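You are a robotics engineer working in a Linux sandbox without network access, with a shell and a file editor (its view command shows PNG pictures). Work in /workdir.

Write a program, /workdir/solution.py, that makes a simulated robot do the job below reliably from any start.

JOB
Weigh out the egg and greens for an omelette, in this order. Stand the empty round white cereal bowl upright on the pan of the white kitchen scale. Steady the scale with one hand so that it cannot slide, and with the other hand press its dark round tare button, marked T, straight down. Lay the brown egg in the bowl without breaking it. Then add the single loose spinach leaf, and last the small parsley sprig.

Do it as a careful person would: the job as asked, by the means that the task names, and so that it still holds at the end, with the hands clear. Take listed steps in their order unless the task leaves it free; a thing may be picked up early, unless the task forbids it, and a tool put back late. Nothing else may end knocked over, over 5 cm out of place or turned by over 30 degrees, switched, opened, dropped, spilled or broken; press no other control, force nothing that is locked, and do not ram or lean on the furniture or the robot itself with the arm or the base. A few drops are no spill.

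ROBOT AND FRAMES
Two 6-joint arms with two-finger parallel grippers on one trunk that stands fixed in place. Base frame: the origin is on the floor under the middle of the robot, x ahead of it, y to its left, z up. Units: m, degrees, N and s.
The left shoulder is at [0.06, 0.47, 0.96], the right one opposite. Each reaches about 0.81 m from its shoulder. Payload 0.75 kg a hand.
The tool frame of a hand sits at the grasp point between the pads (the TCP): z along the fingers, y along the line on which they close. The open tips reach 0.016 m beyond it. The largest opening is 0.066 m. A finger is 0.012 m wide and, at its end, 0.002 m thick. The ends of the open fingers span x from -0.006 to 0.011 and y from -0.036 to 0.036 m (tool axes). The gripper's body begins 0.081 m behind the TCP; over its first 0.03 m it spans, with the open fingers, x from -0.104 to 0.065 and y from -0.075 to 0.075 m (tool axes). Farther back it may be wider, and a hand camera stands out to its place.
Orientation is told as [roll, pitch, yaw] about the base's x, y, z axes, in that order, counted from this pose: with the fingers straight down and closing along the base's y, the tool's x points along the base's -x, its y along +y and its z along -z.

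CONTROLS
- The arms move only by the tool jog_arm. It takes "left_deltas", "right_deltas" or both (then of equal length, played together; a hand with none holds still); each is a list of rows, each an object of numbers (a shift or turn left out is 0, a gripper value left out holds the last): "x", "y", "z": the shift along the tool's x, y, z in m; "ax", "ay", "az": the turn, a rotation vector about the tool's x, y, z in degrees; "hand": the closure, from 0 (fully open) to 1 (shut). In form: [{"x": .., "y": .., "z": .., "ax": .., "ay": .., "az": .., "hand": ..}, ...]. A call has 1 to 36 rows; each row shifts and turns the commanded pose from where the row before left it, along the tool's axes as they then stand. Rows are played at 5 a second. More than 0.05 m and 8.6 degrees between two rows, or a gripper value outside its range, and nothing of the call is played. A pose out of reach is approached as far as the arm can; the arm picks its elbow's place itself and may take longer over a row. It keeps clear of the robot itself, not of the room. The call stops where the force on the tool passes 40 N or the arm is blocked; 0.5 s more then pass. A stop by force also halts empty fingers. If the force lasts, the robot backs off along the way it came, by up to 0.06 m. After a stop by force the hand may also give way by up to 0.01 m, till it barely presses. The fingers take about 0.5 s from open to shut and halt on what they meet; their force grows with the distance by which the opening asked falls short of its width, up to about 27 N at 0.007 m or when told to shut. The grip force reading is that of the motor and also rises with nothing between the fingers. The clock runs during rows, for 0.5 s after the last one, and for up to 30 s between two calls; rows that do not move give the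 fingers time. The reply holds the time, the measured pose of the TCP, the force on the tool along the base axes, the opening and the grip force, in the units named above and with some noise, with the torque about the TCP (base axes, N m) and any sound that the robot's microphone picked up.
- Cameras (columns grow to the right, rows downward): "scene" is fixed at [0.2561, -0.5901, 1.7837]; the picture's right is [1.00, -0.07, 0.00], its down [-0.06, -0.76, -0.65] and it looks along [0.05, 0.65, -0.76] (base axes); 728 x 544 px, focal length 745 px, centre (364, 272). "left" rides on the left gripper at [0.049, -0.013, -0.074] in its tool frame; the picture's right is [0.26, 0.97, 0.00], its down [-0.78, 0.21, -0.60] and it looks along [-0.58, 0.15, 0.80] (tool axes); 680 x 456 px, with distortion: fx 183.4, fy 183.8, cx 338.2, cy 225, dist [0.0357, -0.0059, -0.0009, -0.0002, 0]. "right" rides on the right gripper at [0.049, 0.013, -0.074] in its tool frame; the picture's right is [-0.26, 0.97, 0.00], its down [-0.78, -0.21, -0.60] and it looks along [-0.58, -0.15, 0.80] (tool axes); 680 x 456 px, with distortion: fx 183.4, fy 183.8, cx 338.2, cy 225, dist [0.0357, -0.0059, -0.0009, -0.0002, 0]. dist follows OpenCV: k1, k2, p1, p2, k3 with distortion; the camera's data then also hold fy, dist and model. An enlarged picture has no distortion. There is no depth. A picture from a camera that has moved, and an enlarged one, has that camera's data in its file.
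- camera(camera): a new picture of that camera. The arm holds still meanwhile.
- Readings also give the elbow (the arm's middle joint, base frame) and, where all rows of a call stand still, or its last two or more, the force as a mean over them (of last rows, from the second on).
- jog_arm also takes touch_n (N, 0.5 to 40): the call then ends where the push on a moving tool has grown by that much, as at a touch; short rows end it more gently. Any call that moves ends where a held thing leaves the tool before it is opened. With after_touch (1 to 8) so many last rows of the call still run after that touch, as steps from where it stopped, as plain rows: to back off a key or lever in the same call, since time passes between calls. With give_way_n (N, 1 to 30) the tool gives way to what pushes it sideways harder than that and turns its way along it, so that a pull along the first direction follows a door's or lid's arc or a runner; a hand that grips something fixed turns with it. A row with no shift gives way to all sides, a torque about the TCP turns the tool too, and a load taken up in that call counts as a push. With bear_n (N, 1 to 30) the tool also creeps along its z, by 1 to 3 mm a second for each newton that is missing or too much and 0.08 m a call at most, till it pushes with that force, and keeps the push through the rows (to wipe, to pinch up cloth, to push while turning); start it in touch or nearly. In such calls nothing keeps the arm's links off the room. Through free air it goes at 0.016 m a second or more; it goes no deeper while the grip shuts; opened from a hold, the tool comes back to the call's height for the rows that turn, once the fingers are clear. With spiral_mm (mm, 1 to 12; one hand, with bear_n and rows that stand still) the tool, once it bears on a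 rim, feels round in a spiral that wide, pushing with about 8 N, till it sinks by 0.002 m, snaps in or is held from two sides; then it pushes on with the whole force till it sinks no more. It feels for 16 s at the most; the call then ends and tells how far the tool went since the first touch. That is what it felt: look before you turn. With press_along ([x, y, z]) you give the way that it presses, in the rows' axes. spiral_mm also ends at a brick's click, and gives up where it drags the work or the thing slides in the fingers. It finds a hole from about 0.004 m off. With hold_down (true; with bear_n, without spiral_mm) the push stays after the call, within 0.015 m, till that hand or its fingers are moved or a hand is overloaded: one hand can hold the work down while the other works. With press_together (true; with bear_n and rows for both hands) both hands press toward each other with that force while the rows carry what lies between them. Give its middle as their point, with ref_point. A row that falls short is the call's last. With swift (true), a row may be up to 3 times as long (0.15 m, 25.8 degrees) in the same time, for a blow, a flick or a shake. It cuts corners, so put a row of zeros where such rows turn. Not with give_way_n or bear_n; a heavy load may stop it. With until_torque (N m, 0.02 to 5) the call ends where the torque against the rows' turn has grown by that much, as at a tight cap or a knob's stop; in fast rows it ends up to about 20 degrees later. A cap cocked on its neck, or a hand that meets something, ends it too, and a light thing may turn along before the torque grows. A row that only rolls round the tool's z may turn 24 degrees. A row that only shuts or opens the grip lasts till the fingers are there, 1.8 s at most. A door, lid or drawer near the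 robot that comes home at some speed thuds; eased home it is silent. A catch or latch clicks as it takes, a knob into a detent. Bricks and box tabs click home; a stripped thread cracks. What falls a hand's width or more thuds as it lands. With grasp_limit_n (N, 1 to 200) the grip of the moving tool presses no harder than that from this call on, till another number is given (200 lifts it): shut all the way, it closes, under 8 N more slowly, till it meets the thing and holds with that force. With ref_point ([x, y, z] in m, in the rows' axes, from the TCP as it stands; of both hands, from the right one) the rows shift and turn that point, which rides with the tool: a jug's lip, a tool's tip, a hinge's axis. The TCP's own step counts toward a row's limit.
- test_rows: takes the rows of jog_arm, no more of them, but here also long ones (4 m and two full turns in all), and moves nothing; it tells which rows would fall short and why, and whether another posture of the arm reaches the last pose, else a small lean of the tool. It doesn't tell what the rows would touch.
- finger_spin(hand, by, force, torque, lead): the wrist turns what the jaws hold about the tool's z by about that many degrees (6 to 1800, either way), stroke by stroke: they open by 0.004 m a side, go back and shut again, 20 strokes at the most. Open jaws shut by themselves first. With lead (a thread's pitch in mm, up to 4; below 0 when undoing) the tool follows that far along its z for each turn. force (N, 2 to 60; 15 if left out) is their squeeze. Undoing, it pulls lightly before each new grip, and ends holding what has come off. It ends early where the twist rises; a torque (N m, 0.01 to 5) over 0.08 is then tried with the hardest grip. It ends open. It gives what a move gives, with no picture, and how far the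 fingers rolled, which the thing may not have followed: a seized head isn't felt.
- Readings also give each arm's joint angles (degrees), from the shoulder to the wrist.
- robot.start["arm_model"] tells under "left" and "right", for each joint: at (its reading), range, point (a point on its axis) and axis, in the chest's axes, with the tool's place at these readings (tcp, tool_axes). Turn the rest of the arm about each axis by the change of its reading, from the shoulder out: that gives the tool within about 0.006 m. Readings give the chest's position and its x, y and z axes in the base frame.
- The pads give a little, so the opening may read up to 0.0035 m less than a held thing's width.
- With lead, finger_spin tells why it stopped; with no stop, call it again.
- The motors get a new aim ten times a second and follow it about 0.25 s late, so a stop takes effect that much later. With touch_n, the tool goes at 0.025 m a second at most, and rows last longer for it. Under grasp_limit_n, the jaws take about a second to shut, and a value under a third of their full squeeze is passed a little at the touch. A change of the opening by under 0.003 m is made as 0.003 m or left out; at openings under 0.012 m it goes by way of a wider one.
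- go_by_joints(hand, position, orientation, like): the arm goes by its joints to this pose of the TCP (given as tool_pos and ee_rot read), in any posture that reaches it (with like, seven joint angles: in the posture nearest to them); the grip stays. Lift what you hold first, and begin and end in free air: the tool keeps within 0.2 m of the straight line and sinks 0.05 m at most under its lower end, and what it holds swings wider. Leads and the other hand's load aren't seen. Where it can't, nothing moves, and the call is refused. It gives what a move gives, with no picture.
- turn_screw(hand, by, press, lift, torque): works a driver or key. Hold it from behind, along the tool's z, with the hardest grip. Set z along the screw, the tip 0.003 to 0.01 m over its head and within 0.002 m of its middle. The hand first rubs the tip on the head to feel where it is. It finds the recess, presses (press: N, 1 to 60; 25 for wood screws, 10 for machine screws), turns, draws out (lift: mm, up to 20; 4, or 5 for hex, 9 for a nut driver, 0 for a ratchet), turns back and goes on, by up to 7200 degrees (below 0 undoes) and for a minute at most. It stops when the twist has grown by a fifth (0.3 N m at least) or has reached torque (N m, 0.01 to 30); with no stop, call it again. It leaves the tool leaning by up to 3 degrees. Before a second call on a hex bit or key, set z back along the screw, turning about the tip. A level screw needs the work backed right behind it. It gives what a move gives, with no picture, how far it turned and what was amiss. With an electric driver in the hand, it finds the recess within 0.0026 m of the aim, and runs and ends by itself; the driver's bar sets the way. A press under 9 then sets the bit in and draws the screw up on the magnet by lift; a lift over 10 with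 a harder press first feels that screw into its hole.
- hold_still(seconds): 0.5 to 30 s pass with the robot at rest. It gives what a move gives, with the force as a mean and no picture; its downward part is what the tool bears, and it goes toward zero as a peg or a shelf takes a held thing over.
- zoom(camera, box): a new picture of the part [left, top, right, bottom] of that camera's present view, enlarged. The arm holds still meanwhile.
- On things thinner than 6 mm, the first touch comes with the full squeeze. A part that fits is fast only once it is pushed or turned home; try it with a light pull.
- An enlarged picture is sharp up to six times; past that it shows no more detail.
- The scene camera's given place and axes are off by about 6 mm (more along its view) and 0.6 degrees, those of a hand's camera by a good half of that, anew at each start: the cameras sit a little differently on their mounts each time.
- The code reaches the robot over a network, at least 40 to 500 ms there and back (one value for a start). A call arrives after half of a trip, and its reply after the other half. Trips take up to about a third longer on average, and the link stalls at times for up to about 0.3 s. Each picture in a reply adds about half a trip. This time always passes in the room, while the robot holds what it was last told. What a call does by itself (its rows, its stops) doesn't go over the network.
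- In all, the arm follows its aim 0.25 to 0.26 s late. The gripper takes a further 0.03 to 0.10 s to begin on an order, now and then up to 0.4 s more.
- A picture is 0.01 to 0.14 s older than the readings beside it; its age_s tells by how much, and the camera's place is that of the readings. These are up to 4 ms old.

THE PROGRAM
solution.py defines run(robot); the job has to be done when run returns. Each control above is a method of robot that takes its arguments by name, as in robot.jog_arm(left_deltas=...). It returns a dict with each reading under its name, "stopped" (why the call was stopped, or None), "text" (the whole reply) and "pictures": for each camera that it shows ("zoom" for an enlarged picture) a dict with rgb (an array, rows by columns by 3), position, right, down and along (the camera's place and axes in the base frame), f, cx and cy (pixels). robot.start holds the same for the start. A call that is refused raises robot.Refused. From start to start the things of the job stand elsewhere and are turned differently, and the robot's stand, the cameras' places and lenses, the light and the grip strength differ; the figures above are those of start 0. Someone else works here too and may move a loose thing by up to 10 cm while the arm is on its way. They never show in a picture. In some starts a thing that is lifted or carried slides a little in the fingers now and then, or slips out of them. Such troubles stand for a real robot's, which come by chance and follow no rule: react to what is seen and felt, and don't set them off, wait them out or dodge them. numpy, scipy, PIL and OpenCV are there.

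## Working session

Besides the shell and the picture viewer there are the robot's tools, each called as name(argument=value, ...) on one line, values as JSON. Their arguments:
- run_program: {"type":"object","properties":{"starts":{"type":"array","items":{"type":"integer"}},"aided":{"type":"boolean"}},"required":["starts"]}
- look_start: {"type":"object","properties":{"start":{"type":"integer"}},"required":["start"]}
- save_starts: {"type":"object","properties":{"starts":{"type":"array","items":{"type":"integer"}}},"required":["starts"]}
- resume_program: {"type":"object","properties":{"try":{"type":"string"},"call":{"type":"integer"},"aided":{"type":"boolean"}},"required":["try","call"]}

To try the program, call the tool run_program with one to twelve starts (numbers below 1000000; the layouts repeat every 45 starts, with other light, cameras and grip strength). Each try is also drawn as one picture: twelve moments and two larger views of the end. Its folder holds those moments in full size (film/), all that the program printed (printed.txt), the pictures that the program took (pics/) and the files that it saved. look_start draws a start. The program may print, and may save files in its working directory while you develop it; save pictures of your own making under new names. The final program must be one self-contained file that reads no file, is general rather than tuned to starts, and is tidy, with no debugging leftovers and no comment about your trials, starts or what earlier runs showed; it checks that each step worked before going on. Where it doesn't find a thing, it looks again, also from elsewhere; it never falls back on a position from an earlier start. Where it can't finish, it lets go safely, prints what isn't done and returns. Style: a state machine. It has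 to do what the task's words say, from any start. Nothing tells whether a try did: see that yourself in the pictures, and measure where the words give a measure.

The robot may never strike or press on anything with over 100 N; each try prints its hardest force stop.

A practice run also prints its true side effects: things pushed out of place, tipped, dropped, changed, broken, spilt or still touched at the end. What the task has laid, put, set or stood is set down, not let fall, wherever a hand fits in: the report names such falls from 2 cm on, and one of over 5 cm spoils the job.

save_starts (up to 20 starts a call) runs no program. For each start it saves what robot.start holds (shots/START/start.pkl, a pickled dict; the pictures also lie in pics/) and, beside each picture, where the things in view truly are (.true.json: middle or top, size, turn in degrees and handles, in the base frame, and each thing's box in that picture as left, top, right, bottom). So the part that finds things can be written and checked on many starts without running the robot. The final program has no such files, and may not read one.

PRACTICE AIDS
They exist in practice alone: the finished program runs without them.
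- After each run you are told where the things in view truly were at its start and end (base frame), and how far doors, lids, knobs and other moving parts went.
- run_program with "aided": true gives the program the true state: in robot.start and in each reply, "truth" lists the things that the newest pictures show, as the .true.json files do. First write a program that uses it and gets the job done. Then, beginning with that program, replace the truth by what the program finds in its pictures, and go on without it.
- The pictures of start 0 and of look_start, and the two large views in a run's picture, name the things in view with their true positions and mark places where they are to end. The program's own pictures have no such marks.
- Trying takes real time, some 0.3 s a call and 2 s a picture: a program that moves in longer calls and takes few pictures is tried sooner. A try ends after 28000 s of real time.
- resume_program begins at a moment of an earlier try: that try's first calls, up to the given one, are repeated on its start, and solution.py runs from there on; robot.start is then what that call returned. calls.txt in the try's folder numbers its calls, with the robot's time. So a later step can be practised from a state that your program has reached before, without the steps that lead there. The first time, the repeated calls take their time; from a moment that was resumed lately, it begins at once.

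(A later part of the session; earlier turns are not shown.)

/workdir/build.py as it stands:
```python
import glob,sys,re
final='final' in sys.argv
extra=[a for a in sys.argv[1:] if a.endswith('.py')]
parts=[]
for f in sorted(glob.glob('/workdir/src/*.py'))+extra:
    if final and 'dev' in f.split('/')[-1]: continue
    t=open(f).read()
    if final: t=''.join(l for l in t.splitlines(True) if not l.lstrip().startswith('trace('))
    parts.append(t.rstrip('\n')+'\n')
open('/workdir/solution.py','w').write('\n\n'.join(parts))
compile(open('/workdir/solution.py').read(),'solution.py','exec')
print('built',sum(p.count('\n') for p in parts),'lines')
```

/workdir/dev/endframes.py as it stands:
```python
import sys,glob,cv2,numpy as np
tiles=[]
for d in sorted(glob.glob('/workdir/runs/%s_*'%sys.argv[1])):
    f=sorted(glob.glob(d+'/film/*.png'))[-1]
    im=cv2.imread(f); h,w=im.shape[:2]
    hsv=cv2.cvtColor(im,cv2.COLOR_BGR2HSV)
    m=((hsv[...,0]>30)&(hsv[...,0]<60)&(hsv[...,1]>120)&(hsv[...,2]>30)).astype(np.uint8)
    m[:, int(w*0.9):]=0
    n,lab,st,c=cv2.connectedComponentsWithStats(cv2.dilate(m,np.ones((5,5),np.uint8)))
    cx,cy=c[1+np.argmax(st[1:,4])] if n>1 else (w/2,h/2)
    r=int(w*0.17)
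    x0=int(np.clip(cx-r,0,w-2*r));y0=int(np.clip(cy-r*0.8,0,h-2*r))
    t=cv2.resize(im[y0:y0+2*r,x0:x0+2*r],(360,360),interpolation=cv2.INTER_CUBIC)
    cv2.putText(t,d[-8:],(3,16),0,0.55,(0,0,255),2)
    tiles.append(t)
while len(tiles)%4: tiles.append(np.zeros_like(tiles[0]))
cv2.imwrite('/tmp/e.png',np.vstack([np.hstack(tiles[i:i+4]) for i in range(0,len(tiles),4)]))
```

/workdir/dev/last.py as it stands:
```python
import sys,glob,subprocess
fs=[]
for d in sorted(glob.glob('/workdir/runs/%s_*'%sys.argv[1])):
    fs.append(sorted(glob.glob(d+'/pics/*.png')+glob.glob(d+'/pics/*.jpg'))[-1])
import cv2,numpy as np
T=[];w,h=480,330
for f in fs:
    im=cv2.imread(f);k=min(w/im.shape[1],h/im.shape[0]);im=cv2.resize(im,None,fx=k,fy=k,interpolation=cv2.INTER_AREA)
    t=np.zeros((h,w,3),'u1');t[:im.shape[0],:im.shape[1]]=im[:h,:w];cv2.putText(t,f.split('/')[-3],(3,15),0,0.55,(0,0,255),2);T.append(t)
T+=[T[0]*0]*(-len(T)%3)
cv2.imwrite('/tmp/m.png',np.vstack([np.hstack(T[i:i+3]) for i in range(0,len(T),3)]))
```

```bash
cd /workdir && for r in 068_start102 068_start239 068_start66 068_start91; do echo "== $r"; grep -v "miss" runs/$r/log.txt | awk '/SETBACK it slid/{print p2; print p1; c=22} {if(c>0){ if($0 ~ /===== LOOK/) c=0; else {print; c--} } p2=p1; p1=$0}' | grep -v "=====" | sed -e 's/jog left//' -e 's/L 0\.[0-9]* //' | cut -c1-130; done | head -120
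```

```text
== 068_start102
  look scene v009
scale (Scale(xy=array([0.541 , 0.0954]), angle=np.float64(3.1227010411673692)), np.float32(0.9995259))
SETBACK it slid in the fingers
set back [0.4044 0.3627] [0.4044 0.3627 0.9   ]
   51.0000 2 [0.3375 0.3815 0.9834] F 13 -1.6000 o 0.0038   | [0.423, 0.335, 0.958] tilt 3
   51.9000 1 [0.3376 0.3819 0.9835] F 8 -0.7000 o 0.0038   | [0.423, 0.335, 0.958] tilt 3
   52.9000 1 [0.3371 0.382  0.9828] F 4 -1.1000 o 0.0038   | [0.422, 0.335, 0.957] tilt 2
   53.7000 1 [0.3371 0.3817 0.9782] F 6 -2.1000 o 0.0038   | [0.422, 0.335, 0.952] tilt 2
   54.6000 1 [0.3376 0.3816 0.9738] F 6 -2.9000 o 0.0038   | [0.422, 0.335, 0.946] tilt 1
   55.5000 1 [0.3375 0.3825 0.9696] F 9 -4.3000 o 0.0038   | [0.422, 0.336, 0.941] tilt 1
   56.4000 1 [0.3374 0.3826 0.9651] F 12 -5.3000 o 0.0038   | [0.421, 0.337, 0.935] tilt 2
   57.3000 1 [0.3379 0.3824 0.9638] F 9 4.1000 o 0.0038   | [0.422, 0.336, 0.935] tilt 1
   58.2000 1 [0.3384 0.3819 0.9626] F 16 3.4000 o 0.0038   | [0.422, 0.336, 0.934] tilt 0
   59.1000 1 [0.339  0.382  0.9625] F 23 10.5000 o 0.0038   | [0.422, 0.336, 0.934] tilt 0
   61.3000 2 [0.3391 0.3818 0.9628] F 1 0.4000 o 0.0416   | [0.423, 0.336, 0.934] tilt 0
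   63.6000 8 [0.33   0.3849 1.0426] F 7 -1.5000 o 0.0416   | [0.423, 0.336, 0.934] tilt 0
== 068_start239
  look scene v021
scale (Scale(xy=array([0.4436, 0.0172]), angle=np.float64(3.1487754902318565)), np.float32(1.0))
SETBACK it slid in the fingers
set back [0.333 0.321] [0.333 0.321 0.9  ]
   139.5000 2 [0.2706 0.3523 0.9878] F 10 -6.8000 o 0.0042   | [0.357, 0.307, 0.95] tilt 6
   140.2000 1 [0.2707 0.3521 0.9881] F 4 -3.7000 o 0.0042   | [0.357, 0.308, 0.95] tilt 5
   141.0000 1 [0.2707 0.3521 0.9861] F 10 -6.0000 o 0.0042   | [0.357, 0.308, 0.947] tilt 6
   141.8000 1 [0.2707 0.3518 0.9816] F 9 -4.7000 o 0.0042   | [0.356, 0.308, 0.941] tilt 7
   142.6000 1 [0.2712 0.3517 0.978 ] F 9 -4.6000 o 0.0040   | [0.356, 0.308, 0.938] tilt 6
   143.3000 1 [0.2714 0.3517 0.9739] F 6 -2.3000 o 0.0033   | [0.358, 0.307, 0.936] tilt 4
   144.1000 1 [0.2719 0.3514 0.9704] F 8 0.1000 o 0.0031   | [0.36, 0.307, 0.936] tilt 3
   144.9000 1 [0.2727 0.351  0.9687] F 11 6.3000 o 0.0031   | [0.361, 0.306, 0.936] tilt 3
   145.7000 1 [0.2726 0.3499 0.9679] F 18 6.0000 o 0.0031   | [0.362, 0.306, 0.935] tilt 2
   146.8000 2 [0.2731 0.3504 0.9618] F 8 -1.0000 o 0.0420   | [0.362, 0.305, 0.934] tilt 0
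   149.0000 8 [0.2579 0.3571 1.0475] F 10 -8.2000 o 0.0420   | [0.362, 0.305, 0.934] tilt 0
   174.7000 2 [0.3459 0.2551 1.0249] F 17 -9.8000 o 0.0088   | [0.43, 0.2, 1.009] tilt 6
   175.7000 2 [0.359  0.2311 1.0273] F 19 -9.7000 o 0.0031   | [0.44, 0.175, 1.005] tilt 5
SETBACK it slid in the fingers
set back [0.4157 0.19  ] [0.4157 0.19   0.9   ]
   176.7000 2 [0.3593 0.23   1.0274] F 18 -10.1000 o 0.0031   | [0.44, 0.174, 1.005] tilt 5
   177.5000 1 [0.3597 0.2296 1.0247] F 16 -8.9000 o 0.0031   | [0.441, 0.174, 1.002] tilt 4
   178.2000 1 [0.3597 0.2282 1.0207] F 16 -8.1000 o 0.0031   | [0.44, 0.172, 0.997] tilt 3
   179.0000 1 [0.3602 0.2278 1.0171] F 13 -5.4000 o 0.0031   | [0.44, 0.172, 0.993] tilt 3
   179.8000 1 [0.3608 0.2273 1.0125] F 14 -6.5000 o 0.0031   | [0.441, 0.172, 0.987] tilt 2
   180.6000 1 [0.3612 0.2268 1.0083] F 11 -3.3000 o 0.0031   | [0.441, 0.171, 0.982] tilt 2
   181.3000 1 [0.3617 0.2263 1.0033] F 12 -4.8000 o 0.0031   | [0.442, 0.171, 0.976] tilt 1
   182.1000 1 [0.3622 0.2261 1.0003] F 14 -5.7000 o 0.0031   | [0.442, 0.171, 0.973] tilt 1
   182.9000 1 [0.3625 0.2255 0.9957] F 13 -4.5000 o 0.0031   | [0.442, 0.171, 0.967] tilt 0
   183.6000 1 [0.3631 0.2253 0.9915] F 8 -2.0000 o 0.0031   | [0.442, 0.171, 0.962] tilt 1
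   184.4000 1 [0.3631 0.2251 0.9885] F 9 -2.9000 o 0.0031   | [0.442, 0.171, 0.958] tilt 1
   185.2000 1 [0.3638 0.2244 0.9813] F 19 -8.2000 o 0.0031   | [0.442, 0.17, 0.95] tilt 2
   186.0000 1 [0.3635 0.2235 0.9786] F 14 -6.4000 o 0.0031   | [0.442, 0.169, 0.947] tilt 3
   186.7000 1 [0.3641 0.2238 0.9766] F 6 0.8000 o 0.0031   | [0.442, 0.17, 0.944] tilt 3
   187.5000 1 [0.3645 0.2235 0.9701] F 14 -5.9000 o 0.0031   | [0.442, 0.17, 0.937] tilt 4
   188.3000 1 [0.3651 0.2229 0.9688] F 6 2.0000 o 0.0031   | [0.443, 0.169, 0.936] tilt 3
   189.1000 1 [0.3654 0.2228 0.9666] F 15 -0.7000 o 0.0031   | [0.443, 0.169, 0.935] tilt 2
   189.8000 1 [0.3654 0.2226 0.9648] F 13 4.4000 o 0.0031   | [0.444, 0.168, 0.935] tilt 1
   404.3000 2 [0.3916 0.1292 1.0176] F 22 -10.0000 o 0.0097   | [0.467, 0.066, 1.002] tilt 6
   405.3000 2 [0.3965 0.1099 1.0127] F 22 -8.0000 o 0.0031   | [0.47, 0.046, 0.989] tilt 4
SETBACK it slid in the fingers
set back [0.4466 0.0608] [0.4466 0.0608 0.918 ]
   406.2000 2 [0.3966 0.1093 1.0132] F 21 -8.0000 o 0.0031   | [0.47, 0.045, 0.989] tilt 4
   407.0000 1 [0.3973 0.1084 1.0099] F 21 -7.8000 o 0.0031   | [0.47, 0.045, 0.985] tilt 4
   407.8000 1 [0.3973 0.1076 1.008 ] F 12 -3.6000 o 0.0031   | [0.47, 0.044, 0.983] tilt 4
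   408.5000 1 [0.398  0.1072 1.0013] F 24 -9.2000 o 0.0031   | [0.471, 0.044, 0.975] tilt 3
   409.3000 1 [0.398  0.1066 0.9981] F 14 -5.1000 o 0.0031   | [0.471, 0.043, 0.972] tilt 3
   410.2000 1 [0.3988 0.1064 0.9932] F 22 -8.6000 o 0.0031   | [0.471, 0.043, 0.967] tilt 2
   410.9000 1 [0.399  0.1062 0.9899] F 19 -6.6000 o 0.0031   | [0.471, 0.043, 0.963] tilt 2
   411.7000 1 [0.3993 0.1052 0.9869] F 13 -3.1000 o 0.0031   | [0.471, 0.043, 0.96] tilt 2
   412.5000 1 [0.3994 0.1052 0.9811] F 22 -7.3000 o 0.0031   | [0.472, 0.043, 0.953] tilt 1
   413.4000 1 [0.4006 0.104  0.9809] F 21 -4.9000 o 0.0031   | [0.473, 0.042, 0.953] tilt 1
   414.2000 1 [0.4009 0.1039 0.9809] F 8 3.0000 o 0.0031   | [0.473, 0.041, 0.953] tilt 1
   414.9000 1 [0.4014 0.1034 0.9809] F 11 7.5000 o 0.0031   | [0.473, 0.041, 0.953] tilt 2
   415.7000 1 [0.4019 0.1029 0.9806] F 15 8.0000 o 0.0031   | [0.474, 0.04, 0.953] tilt 2
   416.9000 2 [0.4018 0.1029 0.9705] F 9 -0.7000 o 0.0420   | [0.475, 0.04, 0.952] tilt 0
   419.1000 8 [0.3971 0.1081 1.0588] F 14 2.0000 o 0.0420   | [0.475, 0.04, 0.952] tilt 0
== 068_start66
  look scene v040
scale (Scale(xy=array([ 0.4452, -0.0013]), angle=np.float64(3.1363389676653752)), np.float32(0.5141255))
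SETBACK it slid in the fingers
set back [ 0.4557 -0.0097] [ 0.4557 -0.0097  0.918 ]
   277.0000 2 [0.4104 0.0417 1.0088] F 27 1.5000 o 0.0091   | [0.467, -0.02, 0.988] tilt 4
   277.8000 1 [0.4101 0.0421 1.0075] F 10 -3.6000 o 0.0091   | [0.466, -0.02, 0.986] tilt 4
   278.7000 1 [0.4102 0.042  1.0077] F 7 -5.0000 o 0.0091   | [0.466, -0.02, 0.987] tilt 4
   279.5000 1 [0.4101 0.042  1.0078] F 5 -4.6000 o 0.0091   | [0.466, -0.02, 0.987] tilt 4
   280.4000 1 [0.4098 0.0424 1.0077] F 23 -10.8000 o 0.0091   | [0.466, -0.019, 0.986] tilt 4
   281.3000 1 [0.4102 0.0419 1.0078] F 8 3.7000 o 0.0091   | [0.466, -0.02, 0.987] tilt 4
   282.1000 1 [0.4101 0.0414 1.0079] F 3 2.8000 o 0.0091   | [0.466, -0.02, 0.987] tilt 4
   282.9000 1 [0.4103 0.0418 1.0034] F 2 1.5000 o 0.0091   | [0.467, -0.02, 0.982] tilt 4
   283.8000 1 [0.4101 0.0411 1.0001] F 3 3.0000 o 0.0091   | [0.466, -0.021, 0.978] tilt 5
   284.6000 1 [0.4106 0.0409 0.9962] F 5 2.6000 o 0.0091   | [0.467, -0.021, 0.974] tilt 5
   285.4000 1 [0.4103 0.0417 0.9875] F 26 -9.5000 o 0.0091   | [0.466, -0.019, 0.963] tilt 6
   286.3000 1 [0.4112 0.0408 0.9867] F 4 2.9000 o 0.0091   | [0.467, -0.021, 0.963] tilt 6
   287.1000 1 [0.4111 0.0407 0.9815] F 15 -4.3000 o 0.0091   | [0.467, -0.02, 0.957] tilt 6
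   288.0000 1 [0.4108 0.0405 0.9802] F 26 -6.8000 o 0.0091   | [0.466, -0.02, 0.956] tilt 7
   288.8000 1 [0.4115 0.0394 0.9792] F 13 -0.2000 o 0.0088   | [0.467, -0.021, 0.955] tilt 6
   289.7000 1 [0.4118 0.0393 0.9761] F 9 1.8000 o 0.0088   | [0.468, -0.022, 0.954] tilt 4
   290.5000 1 [0.4125 0.0385 0.9753] F 7 6.7000 o 0.0088   | [0.469, -0.023, 0.954] tilt 4
   291.3000 1 [0.413  0.0383 0.9738] F 9 8.7000 o 0.0091   | [0.469, -0.023, 0.954] tilt 3
== 068_start91
   146.3000 2 [0.3648 0.2672 0.9899] F 11 -9.4000 o 0.0090   | [0.425, 0.244, 0.972] tilt 0
   147.4000 2 [0.375  0.2515 0.9984] F 13 -3.8000 o 0.0195   | [0.417, 0.234, 0.946] tilt 29
SETBACK it slid in the fingers
set back [0.4339 0.2146] [0.4339 0.2146 0.9   ]
   148.5000 2 [0.3752 0.2508 0.9967] F 10 -5.1000 o 0.0090   | [0.434, 0.226, 0.976] tilt 3
   149.4000 1 [0.3756 0.2505 0.9923] F 14 -6.6000 o 0.0090   | [0.434, 0.226, 0.971] tilt 3
   150.3000 1 [0.3759 0.2501 0.9883] F 12 -5.2000 o 0.0090   | [0.434, 0.226, 0.966] tilt 4
   151.2000 1 [0.3761 0.2497 0.9845] F 10 -3.5000 o 0.0090   | [0.434, 0.225, 0.961] tilt 4
   152.1000 1 [0.3763 0.2495 0.9805] F 11 -3.9000 o 0.0090   | [0.434, 0.225, 0.957] tilt 5
   153.0000 1 [0.3765 0.2492 0.977 ] F 12 -4.9000 o 0.0090   | [0.434, 0.225, 0.953] tilt 5
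   153.9000 1 [0.3768 0.2491 0.9731] F 10 -3.3000 o 0.0090   | [0.434, 0.225, 0.948] tilt 6
   154.8000 1 [0.3768 0.2486 0.9696] F 13 -4.3000 o 0.0090   | [0.434, 0.225, 0.944] tilt 6
   155.7000 1 [0.3769 0.2486 0.9668] F 10 -4.5000 o 0.0090   | [0.434, 0.225, 0.941] tilt 7
   156.6000 1 [0.3771 0.2486 0.9636] F 12 0.1000 o 0.0090   | [0.434, 0.225, 0.938] tilt 7
   157.5000 1 [0.3775 0.2474 0.9612] F 14 -1.3000 o 0.0090   | [0.435, 0.224, 0.937] tilt 5
   158.4000 1 [0.3782 0.2473 0.9592] F 14 -0.3000 o 0.0090   | [0.436, 0.224, 0.936] tilt 4
   159.3000 1 [0.3786 0.2471 0.9575] F 12 6.3000 o 0.0090   | [0.436, 0.223, 0.936] tilt 3
   160.2000 1 [0.3793 0.2465 0.9544] F 14 2.4000 o 0.0094   | [0.437, 0.222, 0.935] tilt 1
   161.1000 1 [0.3795 0.2466 0.952 ] F 14 8.1000 o 0.0097   | [0.437, 0.222, 0.934] tilt 0
   162.6000 2 [0.3804 0.2464 0.9464] F 5 4.5000 o 0.0417   | [0.437, 0.222, 0.934] tilt 0
   164.9000 8 [0.3752 0.2496 1.0323] F 14 2.0000 o 0.0417   | [0.437, 0.222, 0.934] tilt 0
```

```bash
cd /workdir && grep -v "miss" runs/068_start238/log.txt | grep -B3 STOP | cut -c1-150 | head -30; echo; grep -v miss runs/068_start278/log.txt | sed -n '/ROUND 1/,$p' | head -30 | cut -c1-200
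```

```text
  jog left 100.4000 2 [ 0.4324 -0.0012  0.9691] L 0.587 F 13 -0.1000 o 0.0101   | [0.467, -0.058, 0.952] tilt 0
  jog left 101.2000 1 [ 0.4324 -0.0015  0.9692] L 0.587 F 13 0.5000 o 0.0101   | [0.467, -0.058, 0.952] tilt 0
  jog left 103.0000 6 [ 0.4309 -0.0006  0.9807] L 0.587 F 33 0.9000 o 0.0094   | [0.466, -0.057, 0.96] tilt 3
  jog left 104.6000 4 [0.43   0.0016 1.0051] L 0.587 F 4 0.5000 o 0.0094  STOP stopped in row 4 (left hand): the force on the tool passed its limit at
--
at grasp [-1.3876  0.2642  0.0776]
  jog left 210.2000 2 [ 0.4305 -0.0021  0.971 ] L 0.585 F 10 7.5000 o 0.0099   | [0.466, -0.06, 0.952] tilt 0
  jog left 211.0000 1 [ 0.4305 -0.0021  0.971 ] L 0.585 F 8 6.1000 o 0.0099   | [0.466, -0.06, 0.952] tilt 0
  jog left 212.8000 6 [ 0.4298 -0.0012  0.9815] L 0.586 F 7 -3.6000 o 0.0096  STOP stopped in row 6 (left hand): the force on the tool passed its limi
SETBACK the left arm was stopped in row 6 (left hand): the force on the tool passed its limit at 40 N (the readings are from after the stop)
===== RECOVER cereal bowl
  jog left 214.1000 3 [0.4279 0.0008 0.9816] L 0.584 F 6 2.8000 o 0.0096  STOP stopped in row 3 (left hand): the force on the tool passed its limit at
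SETBACK the left arm was stopped in row 3 (left hand): the force on the tool passed its limit at 40 N (the readings are from after the stop)
===== RECOVER cereal bowl
  jog left 215.3000 3 [0.4273 0.002  0.9784] L 0.584 F 13 -9.0000 o 0.0096   | [0.462, -0.055, 0.956] tilt 4
  jog left 216.7000 3 [0.4257 0.0031 1.0019] L 0.583 F 11 4.6000 o 0.0096  STOP stopped in row 3 (left hand): the force on the tool passed its limit a
--
  jog left 310.9000 2 [0.4324 0.0003 0.9701] L 0.586 F 16 -0.6000 o 0.0096   | [0.466, -0.058, 0.952] tilt 0
  jog left 311.7000 1 [0.4324 0.0002 0.9701] L 0.586 F 15 1.0000 o 0.0096   | [0.466, -0.058, 0.952] tilt 0
  jog left 313.6000 6 [0.4312 0.0027 0.9903] L 0.585 F 21 -3.3000 o 0.0088   | [0.465, -0.055, 0.969] tilt 4
  jog left 314.8000 3 [0.4309 0.0035 1.0024] L 0.585 F 21 -8.0000 o 0.0088  STOP stopped in row 3 (left hand): the force on the tool passed its limit 

ROUND 1
===== LOOK cereal bowl
  jog right 105.2000 2 [ 0.4503 -0.1058  1.1185] L 0.572 F 29 -14.7000 o 0.0661   | [0.476, -0.064, 0.952] tilt 0
  look right v013
bowl [(np.float64(0.8142676671346029), array([ 0.4841, -0.0776,  0.918 ]))]
===== PICK cereal bowl
grasp right cost 40.0 lean 16 L 0.497 roll -89 at [ 0.4315 -0.1228  0.971 ] open 0.042 [ 0.4841 -0.0776  0.918 ]
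SETBACK no arm reaches both it and its place
===== RECOVER cereal bowl
===== NEXT cereal bowl
===== LOOK cereal bowl
  jog right 107.3000 2 [ 0.4528 -0.1074  1.1131] L 0.570 F 18 11.1000 o 0.0661   | [0.476, -0.064, 0.952] tilt 0
  look right v014
bowl [(np.float64(0.8121843338012695), array([ 0.4844, -0.0766,  0.918 ]))]
===== PICK cereal bowl
grasp right cost 40.0 lean 16 L 0.498 roll -89 at [ 0.4319 -0.1219  0.971 ] open 0.042 [ 0.4844 -0.0766  0.918 ]
SETBACK no arm reaches both it and its place
===== RECOVER cereal bowl
===== NEXT cereal bowl
===== LOOK cereal bowl
  jog right 109.4000 2 [ 0.4532 -0.1066  1.1201] L 0.572 F 18 -12.0000 o 0.0661   | [0.476, -0.064, 0.952] tilt 0
  look right v015
bowl [(np.float64(0.795740254720052), array([ 0.4847, -0.0771,  0.918 ]))]
===== PICK cereal bowl
grasp right cost 40.0 lean 16 L 0.498 roll -89 at [ 0.4321 -0.1223  0.971 ] open 0.042 [ 0.4847 -0.0771  0.918 ]
SETBACK no arm reaches both it and its place
===== RECOVER cereal bowl
===== NEXT cereal bowl
===== LOOK cereal bowl
  jog right 111.5000 2 [ 0.4525 -0.1054  1.1118] L 0.570 F 30 11.8000 o 0.0661   | [0.476, -0.064, 0.952] tilt 0
```

```bash
cd /workdir && python3 build.py final && python3 dev/lint.py; cp solution.py keep/final_d.py; md5sum solution.py; diff keep/final_c.py solution.py
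```

```text
built 2085 lines
03be2beeef939cc103696a2161e9e996  solution.py
558c558,559
<         pose, _ = fit.refine(np.r_[guess.xy, SCALE_TOP, 0, 0, 0], np.array([0.01, 0.01, 0, 0, 0, 0.1]),
---
>         # Its height is left free, since a camera that is nearer or farther than given changes its apparent size.
>         pose, _ = fit.refine(np.r_[guess.xy, SCALE_TOP, 0, 0, 0], np.array([0.01, 0.01, 0.01, 0, 0, 0.1]),
562c563
<             best = Scale(pose[:2], guess.angle + pose[5]), score
---
>             best = Scale(view.slide(pose[:3], SCALE_TOP)[:2], guess.angle + pose[5]), score
799,800c800,804
<     def follow(self, path, opening=None):
<         """Go through the joint positions, one for each row, with the command leading them as needed."""
---
>     def follow(self, path, opening=None, check=None):
>         """Go through the joint positions, one for each row, with the command leading them as needed.
> 
>         With a check, the arm stops to make it after every second position.
>         """
803c807,811
<         for target in np.clip(path, self.JOINT_LOW, self.JOINT_HIGH):
---
>         for count, target in enumerate(np.clip(path, self.JOINT_LOW, self.JOINT_HIGH)):
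>             if check and rows and count % 2 == 0:
>                 self.jog(rows)
>                 check()
>                 rows = []
1300a1309,1315
> def bowl_stand(room, xy):
>     """The foot of the bowl if it stood at xy, on the pan or the counter, and its gap from other things."""
>     on_pan = np.all(np.abs(room.scale.local(xy) - PAN) < PAN_HALF - FOOT_RADIUS + 0.006)
>     foot = at(xy, SCALE_TOP if on_pan else COUNTER)
>     return foot, replace(room, bowl=None, floor=foot[2]).gap(bowl_balls(foot), True)
> 
> 
1304d1318
<     on_scale = np.all(np.abs(room.scale.local(spots) - PAN) < PAN_HALF - FOOT_RADIUS + 0.006, 1)
1306,1307c1320
<     for foot in at(spots, np.where(on_scale, SCALE_TOP, COUNTER))[taker.distance(spots) < 0.69]:
<         gap = replace(room, bowl=None, floor=foot[2]).gap(bowl_balls(foot), True)
---
>     for foot, gap in (bowl_stand(room, xy) for xy in spots[taker.distance(spots) < 0.69]):
1415c1428
< def travel(arm, end, room, load=None, opening=None, step=0.028):
---
> def travel(arm, end, room, load=None, opening=None, step=0.028, check=None):
1436c1449
<     arm.follow([joints for leg in legs for joints in arm.paced(leg, step)], opening)
---
>     arm.follow([joints for leg in legs for joints in arm.paced(leg, step)], opening, check)
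1449a1463
>     SET_BACK = auto()
1478a1493
>     firm: bool = True   # it has not slid in the fingers
1500,1501c1515,1516
<                     State.PLACE: self.place, State.TARE: self.tare, State.RECOVER: self.recover,
<                     State.LEAVE: self.leave}
---
>                     State.PLACE: self.place, State.SET_BACK: self.set_back, State.TARE: self.tare,
>                     State.RECOVER: self.recover, State.LEAVE: self.leave}
1609,1611c1624
<         elif self.hold and self.hold.grasp.arm is arm:
<             travel(arm, joints, self.room(self.step), self.hold.load, step=0.018)
<         else:
---
>         elif not self.hold or self.hold.grasp.arm is not arm:
1612a1626,1630
>         elif self.step == BOWL:
>             # A bowl that slides in the fingers hangs low enough to sweep the scale along, so it goes in short stages.
>             travel(arm, joints, self.room(BOWL), self.hold.load, step=0.012, check=self.check_hold)
>         else:
>             travel(arm, joints, self.room(self.step), self.hold.load, step=0.018)
1832,1836d1849
<         if thing == BOWL and abs(arm.opening - self.hold.grasp.detail) > 0.0025:
<             # Held by its lip alone, the bowl would hang low and swing about.
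<             self.set_down(grasp.pose, grasp.opening)
<             self.hold = None
<             raise Setback("it slid in the fingers and was set back")
1893a1907,1909
>         if self.step == BOWL and abs(self.hold.grasp.arm.opening - self.hold.grasp.detail) > 0.0025:
>             self.hold.firm = False
>             raise Setback("it slid in the fingers")
1951a1968,1980
>     def set_back(self):
>         """Stand the bowl that has slid in the fingers on the first clear, level place on the way back."""
>         arm = self.hold.grasp.arm
>         here = self.hold.middle(arm.pose)[:2]
>         stands = (bowl_stand(self.room(BOWL), xy) for xy in np.linspace(here, self.bowl[:2], 40))
>         foot = next((foot for foot, gap in stands if gap > 0.008), self.bowl)
>         arm.glide(arm.joints_for(arm.pose.shifted(at(foot[:2] - here, 0.0))), 0.01)
>         arm.lower(foot[2] + RIM_GRIP[1] - 0.02, 0.005)
>         arm.set_opening(RIM_OPENING)
>         self.bowl, self.hold = foot, None
>         arm.rise(HOVER)
>         return State.LOOK
> 
2017a2047,2048
>         if self.holding() and not self.hold.firm:
>             return State.SET_BACK
2047c2078,2080
<                 if self.holding():
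---
>                 if self.holding() and not self.hold.firm:
>                     self.set_back()
>                 elif self.holding():
```

run_program(starts=[284,285,286,287,288,289,290,291,292,293,294,295])

```text
start 284: the program ran to its end; ended at 275 s after 173 calls; force stops 0; side effects: none; picture: runs/069_start284/film.png
truly, at the start (base frame, m): cereal bowl middle [0.357, 0.302, 0.934], turned -149.0 degrees; kitchen scale pan top [0.476, 0.008, 0.918], turned -90.0 degrees; kitchen scale middle [0.458, 0.008, 0.909], turned -90.0 degrees; kitchen scale tare button middle [0.372, -0.048, 0.919], slid to -0.0 (shut 0.0, open 0.002); egg middle [0.401, -0.177, 0.919], turned -111.0 degrees; spinach leaf middle [0.427, -0.144, 0.904], turned 70.0 degrees; parsley sprig middle [0.297, 0.131, 0.921], turned -89.0 degrees
truly, at the end (base frame, m): cereal bowl middle [0.477, -0.002, 0.952], turned -164.0 degrees; kitchen scale pan top [0.476, 0.008, 0.918], turned -90.0 degrees; kitchen scale middle [0.458, 0.008, 0.909], turned -90.0 degrees; kitchen scale tare button middle [0.372, -0.048, 0.919], slid to -0.0 (shut 0.0, open 0.002); egg middle [0.49, 0.013, 0.945], turned -85.0 degrees; spinach leaf middle [0.467, -0.003, 0.947], turned 7.0 degrees; parsley sprig middle [0.459, -0.01, 0.968], turned 108.0 degrees; square dinner plate middle [0.659, 0.453, 0.914], turned -83.0 degrees
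truly, parts that move: kitchen scale tare button slides from 0 (shut) to 2 (open) mm: -0 at the start, -0 to 2 on the way, -0 at the end; top right island drawer slides from 0 (shut) to 475 (open) mm: 0 at the start, 0 to 0 on the way, 0 at the end; second right island drawer slides from 0 (shut) to 475 (open) mm: 0 at the start, 0 to 0 on the way, 0 at the end; dial turns from 0 (shut) to 355 (open) degrees: 0 at the start, 0 to 0 on the way, 0 at the end
All done.

start 285: the program ran to its end; ended at 348 s after 223 calls; force stops 0; side effects: none; picture: runs/069_start285/film.png
truly, at the start (base frame, m): cereal bowl middle [0.481, 0.144, 0.934], turned -73.0 degrees; kitchen scale pan top [0.535, -0.078, 0.918], turned -103.0 degrees; kitchen scale middle [0.517, -0.074, 0.909], turned -103.0 degrees; kitchen scale tare button middle [0.421, -0.108, 0.919], slid to -0.0 (shut 0.0, open 0.002); egg middle [0.511, -0.246, 0.919], turned 112.0 degrees; spinach leaf middle [0.313, -0.157, 0.904], turned 14.0 degrees; parsley sprig middle [0.327, 0.107, 0.921], turned -117.0 degrees
truly, at the end (base frame, m): cereal bowl middle [0.536, -0.084, 0.952], turned -111.0 degrees; kitchen scale pan top [0.535, -0.078, 0.918], turned -103.0 degrees; kitchen scale middle [0.517, -0.074, 0.909], turned -103.0 degrees; kitchen scale tare button middle [0.421, -0.108, 0.919], slid to -0.0 (shut 0.0, open 0.002); egg middle [0.549, -0.072, 0.945], turned 127.0 degrees; spinach leaf middle [0.534, -0.106, 0.943], turned -1.0 degrees; parsley sprig middle [0.557, -0.076, 0.986], turned -160.0 degrees; china garlic spoon middle [0.635, 0.645, 0.916], turned -59.0 degrees
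truly, parts that move: kitchen scale tare button slides from 0 (shut) to 2 (open) mm: -0 at the start, -0 to 2 on the way, -0 at the end; top right island drawer slides from 0 (shut) to 475 (open) mm: 0 at the start, 0 to 0 on the way, 0 at the end; second right island drawer slides from 0 (shut) to 475 (open) mm: 0 at the start, 0 to 0 on the way, 0 at the end; dial turns from 0 (shut) to 355 (open) degrees: 0 at the start, 0 to 0 on the way, 0 at the end; third right island drawer slides from 0 (shut) to 475 (open) mm: 0 at the start, 0 to 0 on the way, 0 at the end
All done.

start 286: the program ran to its end; ended at 353 s after 235 calls; force stops 0; side effects: none; picture: runs/069_start286/film.png
truly, at the start (base frame, m): cereal bowl middle [0.478, 0.307, 0.934], turned 89.0 degrees; kitchen scale pan top [0.502, 0.057, 0.918], turned 162.0 degrees; kitchen scale middle [0.508, 0.074, 0.909], turned 162.0 degrees; kitchen scale tare button middle [0.482, 0.173, 0.919], slid to -0.0 (shut 0.0, open 0.002); egg middle [0.542, -0.167, 0.919], turned 112.0 degrees; spinach leaf middle [0.331, -0.203, 0.904], turned -81.0 degrees; parsley sprig middle [0.318, 0.173, 0.921], turned 75.0 degrees
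truly, at the end (base frame, m): cereal bowl middle [0.498, 0.056, 0.952], turned 67.0 degrees; kitchen scale pan top [0.503, 0.057, 0.918], turned 162.0 degrees; kitchen scale middle [0.508, 0.074, 0.909], turned 162.0 degrees; kitchen scale tare button middle [0.482, 0.173, 0.919], slid to -0.0 (shut 0.0, open 0.002); egg middle [0.511, 0.044, 0.945], turned 57.0 degrees; spinach leaf middle [0.477, 0.061, 0.943], turned -96.0 degrees; parsley sprig middle [0.494, 0.037, 0.981], turned 87.0 degrees
truly, parts that move: kitchen scale tare button slides from 0 (shut) to 2 (open) mm: -0 at the start, -0 to 2 on the way, -0 at the end; top right island drawer slides from 0 (shut) to 475 (open) mm: 0 at the start, 0 to 0 on the way, 0 at the end; dial turns from 0 (shut) to 355 (open) degrees: 0 at the start, 0 to 0 on the way, 0 at the end; second right island drawer slides from 0 (shut) to 475 (open) mm: 0 at the start, 0 to 0 on the way, 0 at the end
All done.

start 287: the program ran to its end; ended at 278 s after 160 calls; force stops 0; side effects: none; picture: runs/069_start287/film.png
truly, at the start (base frame, m): cereal bowl middle [0.48, 0.25, 0.934], turned -90.0 degrees; kitchen scale pan top [0.406, 0.059, 0.918], turned -82.0 degrees; kitchen scale middle [0.388, 0.057, 0.909], turned -82.0 degrees; kitchen scale tare button middle [0.31, -0.009, 0.919], slid to -0.0 (shut 0.0, open 0.002); egg middle [0.524, -0.13, 0.919], turned 79.0 degrees; spinach leaf middle [0.419, -0.101, 0.904], turned -65.0 degrees; parsley sprig middle [0.314, 0.259, 0.921], turned 63.0 degrees
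truly, at the end (base frame, m): cereal bowl middle [0.41, 0.045, 0.952], turned -114.0 degrees; kitchen scale pan top [0.406, 0.059, 0.918], turned -82.0 degrees; kitchen scale middle [0.388, 0.057, 0.909], turned -82.0 degrees; kitchen scale tare button middle [0.31, -0.009, 0.919], slid to -0.0 (shut 0.0, open 0.002); egg middle [0.416, 0.059, 0.945], turned 143.0 degrees; spinach leaf middle [0.42, 0.027, 0.946], turned -159.0 degrees; parsley sprig middle [0.391, 0.034, 0.97], turned 96.0 degrees
truly, parts that move: kitchen scale tare button slides from 0 (shut) to 2 (open) mm: -0 at the start, -0 to 2 on the way, -0 at the end; top right island drawer slides from 0 (shut) to 475 (open) mm: 0 at the start, 0 to 0 on the way, 0 at the end; second right island drawer slides from 0 (shut) to 475 (open) mm: 0 at the start, 0 to 0 on the way, 0 at the end; dial turns from 0 (shut) to 355 (open) degrees: 0 at the start, 0 to 0 on the way, 0 at the end
All done.

start 288: the program ran to its end; ended at 377 s after 231 calls; force stops 0; side effects: none; picture: runs/069_start288/film.png
truly, at the start (base frame, m): cereal bowl middle [0.403, 0.34, 0.934], turned -25.0 degrees; kitchen scale pan top [0.503, 0.065, 0.918], turned -165.0 degrees; kitchen scale middle [0.498, 0.082, 0.909], turned -165.0 degrees; kitchen scale tare button middle [0.423, 0.151, 0.919], slid to -0.0 (shut 0.0, open 0.002); egg middle [0.371, -0.271, 0.919], turned 2.0 degrees; spinach leaf middle [0.29, -0.185, 0.904], turned -166.0 degrees; parsley sprig middle [0.27, 0.052, 0.921], turned -175.0 degrees
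truly, at the end (base frame, m): cereal bowl middle [0.495, 0.053, 0.952], turned -53.0 degrees; kitchen scale pan top [0.503, 0.065, 0.918], turned -165.0 degrees; kitchen scale middle [0.498, 0.082, 0.909], turned -165.0 degrees; kitchen scale tare button middle [0.423, 0.151, 0.919], slid to -0.0 (shut 0.0, open 0.002); egg middle [0.504, 0.04, 0.945], turned 46.0 degrees; spinach leaf middle [0.472, 0.053, 0.945], turned 83.0 degrees; parsley sprig middle [0.495, 0.023, 0.981], turned 154.0 degrees; china garlic spoon middle [0.585, 0.645, 0.916], turned -59.0 degrees; square dinner plate middle [0.659, 0.453, 0.914], turned -83.0 degrees; china salt spoon middle [0.635, 0.669, 0.916], turned -57.0 degrees
truly, parts that move: kitchen scale tare button slides from 0 (shut) to 2 (open) mm: -0 at the start, -0 to 2 on the way, -0 at the end; top right island drawer slides from 0 (shut) to 475 (open) mm: 0 at the start, 0 to 0 on the way, 0 at the end; dial turns from 0 (shut) to 355 (open) degrees: 0 at the start, 0 to 0 on the way, 0 at the end; second right island drawer slides from 0 (shut) to 475 (open) mm: 0 at the start, 0 to 0 on the way, 0 at the end; third right island drawer slides from 0 (shut) to 475 (open) mm: 0 at the start, 0 to 0 on the way, 0 at the end
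All done.

start 289: the program ran to its end; ended at 339 s after 214 calls; force stops 0; side effects: none; picture: runs/069_start289/film.png
truly, at the start (base frame, m): cereal bowl middle [0.366, 0.208, 0.934], turned -148.0 degrees; kitchen scale pan top [0.468, -0.11, 0.918], turned -90.0 degrees; kitchen scale middle [0.45, -0.11, 0.909], turned -90.0 degrees; kitchen scale tare button middle [0.364, -0.165, 0.919], slid to -0.0 (shut 0.0, open 0.002); egg middle [0.405, -0.225, 0.919], turned -142.0 degrees; spinach leaf middle [0.272, -0.188, 0.904], turned -36.0 degrees; parsley sprig middle [0.265, -0.03, 0.921], turned 84.0 degrees; top right island drawer middle [0.477, -0.08, 0.779], slid to 0.0 (shut 0.0, open 0.475)
truly, at the end (base frame, m): cereal bowl middle [0.48, -0.108, 0.952], turned 174.0 degrees; kitchen scale pan top [0.468, -0.11, 0.918], turned -90.0 degrees; kitchen scale middle [0.45, -0.11, 0.909], turned -90.0 degrees; kitchen scale tare button middle [0.364, -0.165, 0.919], slid to -0.0 (shut 0.0, open 0.002); egg middle [0.49, -0.1, 0.945], turned 147.0 degrees; spinach leaf middle [0.457, -0.102, 0.944], turned 76.0 degrees; parsley sprig middle [0.498, -0.138, 0.97], turned -124.0 degrees; china garlic spoon middle [0.585, 0.545, 0.916], turned -59.0 degrees; china salt spoon middle [0.636, 0.569, 0.916], turned -57.0 degrees; mushroom slice middle [0.659, 0.636, 0.955], turned -180.0 degrees; mushroom slice middle [0.667, 0.634, 0.962], turned -27.0 degrees; square dinner plate middle [0.659, 0.352, 0.914], turned -83.0 degrees; mushroom slice middle [0.658, 0.669, 0.953], turned -144.0 degrees; mushroom slice middle [0.684, 0.629, 0.952], turned -15.0 degrees; mushroom slice middle [0.666, 0.674, 0.959], turned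 174.0 degrees
truly, parts that move: kitchen scale tare button slides from 0 (shut) to 2 (open) mm: -0 at the start, -0 to 2 on the way, -0 at the end; top right island drawer slides from 0 (shut) to 475 (open) mm: 0 at the start, 0 to 0 on the way, 0 at the end; second right island drawer slides from 0 (shut) to 475 (open) mm: 0 at the start, 0 to 0 on the way, 0 at the end; dial turns from 0 (shut) to 355 (open) degrees: 0 at the start, 0 to 0 on the way, 0 at the end
All done.

start 290: the program ran to its end; ended at 377 s after 199 calls; force stops 0; side effects: none; picture: runs/069_start290/film.png
truly, at the start (base frame, m): cereal bowl middle [0.43, 0.1, 0.934], turned -90.0 degrees; kitchen scale pan top [0.474, -0.132, 0.918], turned 94.0 degrees; kitchen scale middle [0.492, -0.131, 0.909], turned 94.0 degrees; kitchen scale tare button middle [0.574, -0.071, 0.919], slid to -0.0 (shut 0.0, open 0.002); egg middle [0.385, -0.334, 0.919], turned 11.0 degrees; spinach leaf middle [0.257, -0.295, 0.904], turned 120.0 degrees; parsley sprig middle [0.279, 0.009, 0.921], turned 166.0 degrees; top right island drawer middle [0.477, -0.08, 0.779], slid to 0.0 (shut 0.0, open 0.475)
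truly, at the end (base frame, m): cereal bowl middle [0.455, -0.13, 0.952], turned -109.0 degrees; kitchen scale pan top [0.474, -0.132, 0.918], turned 94.0 degrees; kitchen scale middle [0.492, -0.131, 0.909], turned 94.0 degrees; kitchen scale tare button middle [0.574, -0.07, 0.919], slid to -0.0 (shut 0.0, open 0.002); egg middle [0.464, -0.126, 0.945], turned -41.0 degrees; spinach leaf middle [0.445, -0.15, 0.944], turned -16.0 degrees; parsley sprig middle [0.494, -0.137, 0.978], turned -88.0 degrees; china garlic spoon middle [0.585, 0.545, 0.916], turned -59.0 degrees; china salt spoon middle [0.636, 0.569, 0.916], turned -57.0 degrees; mushroom slice middle [0.659, 0.636, 0.955], turned -180.0 degrees; mushroom slice middle [0.667, 0.634, 0.962], turned -27.0 degrees; square dinner plate middle [0.659, 0.352, 0.914], turned -83.0 degrees; mushroom slice middle [0.658, 0.669, 0.953], turned -144.0 degrees
truly, parts that move: kitchen scale tare button slides from 0 (shut) to 2 (open) mm: -0 at the start, -0 to 2 on the way, -0 at the end; top right island drawer slides from 0 (shut) to 475 (open) mm: 0 at the start, 0 to 0 on the way, 0 at the end; dial turns from 0 (shut) to 355 (open) degrees: 0 at the start, 0 to 0 on the way, 0 at the end; second right island drawer slides from 0 (shut) to 475 (open) mm: 0 at the start, 0 to 0 on the way, 0 at the end; third right island drawer slides from 0 (shut) to 475 (open) mm: 0 at the start, 0 to 0 on the way, 0 at the end
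All done.

start 291: the program ran to its end; ended at 253 s after 170 calls; force stops 0; side effects: none; picture: runs/069_start291/film.png
truly, at the start (base frame, m): cereal bowl middle [0.417, 0.177, 0.934], turned -91.0 degrees; kitchen scale pan top [0.468, -0.01, 0.918], turned -90.0 degrees; kitchen scale middle [0.45, -0.01, 0.909], turned -90.0 degrees; kitchen scale tare button middle [0.364, -0.065, 0.919], slid to -0.0 (shut 0.0, open 0.002); egg middle [0.464, -0.194, 0.919], turned 75.0 degrees; spinach leaf middle [0.373, -0.231, 0.904], turned -57.0 degrees; parsley sprig middle [0.277, 0.156, 0.921], turned 84.0 degrees; top right island drawer middle [0.477, 0.02, 0.779], slid to 0.0 (shut 0.0, open 0.475)
truly, at the end (base frame, m): cereal bowl middle [0.473, -0.024, 0.952], turned -101.0 degrees; kitchen scale pan top [0.468, -0.01, 0.918], turned -90.0 degrees; kitchen scale middle [0.45, -0.01, 0.909], turned -90.0 degrees; kitchen scale tare button middle [0.364, -0.065, 0.919], slid to -0.0 (shut 0.0, open 0.002); egg middle [0.479, -0.015, 0.945], turned 136.0 degrees; spinach leaf middle [0.475, -0.05, 0.937], turned -2.0 degrees; parsley sprig middle [0.458, -0.03, 0.964], turned 57.0 degrees; china garlic spoon middle [0.585, 0.645, 0.916], turned -59.0 degrees; square dinner plate middle [0.659, 0.452, 0.914], turned -83.0 degrees; china salt spoon middle [0.636, 0.669, 0.916], turned -57.0 degrees
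truly, parts that move: kitchen scale tare button slides from 0 (shut) to 2 (open) mm: -0 at the start, -0 to 2 on the way, -0 at the end; top right island drawer slides from 0 (shut) to 475 (open) mm: 0 at the start, 0 to 0 on the way, 0 at the end; second right island drawer slides from 0 (shut) to 475 (open) mm: 0 at the start, 0 to 0 on the way, 0 at the end; dial turns from 0 (shut) to 355 (open) degrees: 0 at the start, 0 to 0 on the way, 0 at the end
All done.

start 292: the program ran to its end; ended at 341 s after 175 calls; force stops 0; side effects: none; picture: runs/069_start292/film.png
truly, at the start (base frame, m): cereal bowl middle [0.399, 0.29, 0.934], turned 19.0 degrees; kitchen scale pan top [0.512, -0.042, 0.918], turned -83.0 degrees; kitchen scale middle [0.494, -0.044, 0.909], turned -83.0 degrees; kitchen scale tare button middle [0.415, -0.109, 0.919], slid to -0.0 (shut 0.0, open 0.002); egg middle [0.42, -0.207, 0.919], turned -132.0 degrees; spinach leaf middle [0.298, -0.116, 0.904], turned 63.0 degrees; parsley sprig middle [0.284, 0.008, 0.921], turned -4.0 degrees; top right island drawer middle [0.477, -0.03, 0.779], slid to 0.0 (shut 0.0, open 0.475)
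truly, at the end (base frame, m): cereal bowl middle [0.513, -0.04, 0.952], turned -2.0 degrees; kitchen scale pan top [0.512, -0.042, 0.918], turned -83.0 degrees; kitchen scale middle [0.494, -0.044, 0.909], turned -83.0 degrees; kitchen scale tare button middle [0.415, -0.109, 0.919], slid to -0.0 (shut 0.0, open 0.002); egg middle [0.523, -0.028, 0.945], turned -63.0 degrees; spinach leaf middle [0.497, -0.045, 0.951], turned 8.0 degrees; parsley sprig middle [0.515, -0.061, 0.966], turned -179.0 degrees; china garlic spoon middle [0.585, 0.595, 0.916], turned -59.0 degrees; square dinner plate middle [0.659, 0.403, 0.914], turned -83.0 degrees; china salt spoon middle [0.635, 0.619, 0.916], turned -57.0 degrees
truly, parts that move: kitchen scale tare button slides from 0 (shut) to 2 (open) mm: -0 at the start, -0 to 2 on the way, -0 at the end; top right island drawer slides from 0 (shut) to 475 (open) mm: 0 at the start, 0 to 0 on the way, 0 at the end; dial turns from 0 (shut) to 355 (open) degrees: 0 at the start, 0 to 0 on the way, 0 at the end; second right island drawer slides from 0 (shut) to 475 (open) mm: 0 at the start, 0 to 0 on the way, 0 at the end
All done.

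start 293: the program ran to its end; ended at 329 s after 174 calls; force stops 0; side effects: none; picture: runs/069_start293/film.png
truly, at the start (base frame, m): cereal bowl middle [0.42, 0.209, 0.934], turned 3.0 degrees; kitchen scale pan top [0.434, -0.089, 0.918], turned 75.0 degrees; kitchen scale middle [0.451, -0.094, 0.909], turned 75.0 degrees; kitchen scale tare button middle [0.548, -0.063, 0.919], slid to -0.0 (shut 0.0, open 0.002); egg middle [0.414, -0.285, 0.919], turned 113.0 degrees; spinach leaf middle [0.259, -0.18, 0.904], turned -2.0 degrees; parsley sprig middle [0.278, 0.183, 0.921], turned 84.0 degrees; top right island drawer middle [0.477, 0.02, 0.779], slid to 0.0 (shut 0.0, open 0.475)
truly, at the end (base frame, m): cereal bowl middle [0.413, -0.094, 0.952], turned -22.0 degrees; kitchen scale pan top [0.434, -0.09, 0.918], turned 75.0 degrees; kitchen scale middle [0.451, -0.094, 0.909], turned 75.0 degrees; kitchen scale tare button middle [0.548, -0.063, 0.919], slid to -0.0 (shut 0.0, open 0.002); egg middle [0.425, -0.081, 0.945], turned 133.0 degrees; spinach leaf middle [0.395, -0.096, 0.953], turned 28.0 degrees; parsley sprig middle [0.394, -0.098, 0.965], turned 70.0 degrees; square dinner plate middle [0.659, 0.452, 0.914], turned -83.0 degrees; china salt spoon middle [0.636, 0.669, 0.916], turned -57.0 degrees
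truly, parts that move: kitchen scale tare button slides from 0 (shut) to 2 (open) mm: -0 at the start, -0 to 2 on the way, -0 at the end; top right island drawer slides from 0 (shut) to 475 (open) mm: 0 at the start, 0 to 0 on the way, 0 at the end; dial turns from 0 (shut) to 355 (open) degrees: 0 at the start, 0 to 0 on the way, 0 at the end; second right island drawer slides from 0 (shut) to 475 (open) mm: 0 at the start, 0 to 0 on the way, 0 at the end
All done.

start 294: the program ran to its end; ended at 332 s after 180 calls; force stops 0; side effects: none; picture: runs/069_start294/film.png
truly, at the start (base frame, m): cereal bowl middle [0.424, 0.237, 0.934], turned 2.0 degrees; kitchen scale pan top [0.468, 0.04, 0.918], turned -90.0 degrees; kitchen scale middle [0.45, 0.04, 0.909], turned -90.0 degrees; kitchen scale tare button middle [0.364, -0.015, 0.919], slid to -0.0 (shut 0.0, open 0.002); egg middle [0.406, -0.132, 0.919], turned -60.0 degrees; spinach leaf middle [0.289, -0.186, 0.904], turned 17.0 degrees; parsley sprig middle [0.268, 0.238, 0.921], turned -10.0 degrees; top right island drawer middle [0.477, 0.07, 0.779], slid to 0.0 (shut 0.0, open 0.475)
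truly, at the end (base frame, m): cereal bowl middle [0.475, 0.034, 0.952], turned -14.0 degrees; kitchen scale pan top [0.468, 0.04, 0.918], turned -90.0 degrees; kitchen scale middle [0.45, 0.04, 0.909], turned -90.0 degrees; kitchen scale tare button middle [0.364, -0.015, 0.919], slid to -0.0 (shut 0.0, open 0.002); egg middle [0.467, 0.03, 0.945], turned -88.0 degrees; spinach leaf middle [0.443, 0.031, 0.953], turned 89.0 degrees; parsley sprig middle [0.476, 0.016, 0.979], turned 75.0 degrees; square dinner plate middle [0.659, 0.503, 0.914], turned -83.0 degrees
truly, parts that move: kitchen scale tare button slides from 0 (shut) to 2 (open) mm: -0 at the start, -0 to 2 on the way, -0 at the end; top right island drawer slides from 0 (shut) to 475 (open) mm: 0 at the start, 0 to 0 on the way, 0 at the end; dial turns from 0 (shut) to 355 (open) degrees: 0 at the start, 0 to 0 on the way, 0 at the end; second right island drawer slides from 0 (shut) to 475 (open) mm: 0 at the start, 0 to 0 on the way, 0 at the end
All done.

start 295: the program ran to its end; ended at 362 s after 227 calls; force stops 0; side effects: none; picture: runs/069_start295/film.png
truly, at the start (base frame, m): cereal bowl middle [0.469, 0.254, 0.934], turned 89.0 degrees; kitchen scale pan top [0.523, -0.072, 0.918], turned -176.0 degrees; kitchen scale middle [0.522, -0.054, 0.909], turned -176.0 degrees; kitchen scale tare button middle [0.461, 0.028, 0.919], slid to -0.0 (shut 0.0, open 0.002); egg middle [0.482, -0.309, 0.919], turned 10.0 degrees; spinach leaf middle [0.333, -0.195, 0.904], turned 130.0 degrees; parsley sprig middle [0.323, 0.177, 0.921], turned 172.0 degrees
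truly, at the end (base frame, m): cereal bowl middle [0.518, -0.078, 0.952], turned 56.0 degrees; kitchen scale pan top [0.523, -0.072, 0.918], turned -176.0 degrees; kitchen scale middle [0.522, -0.054, 0.909], turned -176.0 degrees; kitchen scale tare button middle [0.461, 0.028, 0.919], slid to -0.0 (shut 0.0, open 0.002); egg middle [0.531, -0.069, 0.945], turned -35.0 degrees; spinach leaf middle [0.511, -0.096, 0.946], turned -179.0 degrees; parsley sprig middle [0.503, -0.104, 0.974], turned 146.0 degrees; china garlic spoon middle [0.635, 0.595, 0.916], turned -59.0 degrees
truly, parts that move: kitchen scale tare button slides from 0 (shut) to 2 (open) mm: -0 at the start, -0 to 2 on the way, -0 at the end; top right island drawer slides from 0 (shut) to 475 (open) mm: 0 at the start, 0 to 0 on the way, 0 at the end; dial turns from 0 (shut) to 355 (open) degrees: 0 at the start, 0 to 0 on the way, 0 at the end; second right island drawer slides from 0 (shut) to 475 (open) mm: 0 at the start, 0 to 0 on the way, 0 at the end
All done.
```

```bash
cd /workdir && md5sum solution.py keep/final_d.py && python3 dev/last.py 069 && python3 dev/endframes.py 069
```

```text
03be2beeef939cc103696a2161e9e996  solution.py
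03be2beeef939cc103696a2161e9e996  keep/final_d.py
```

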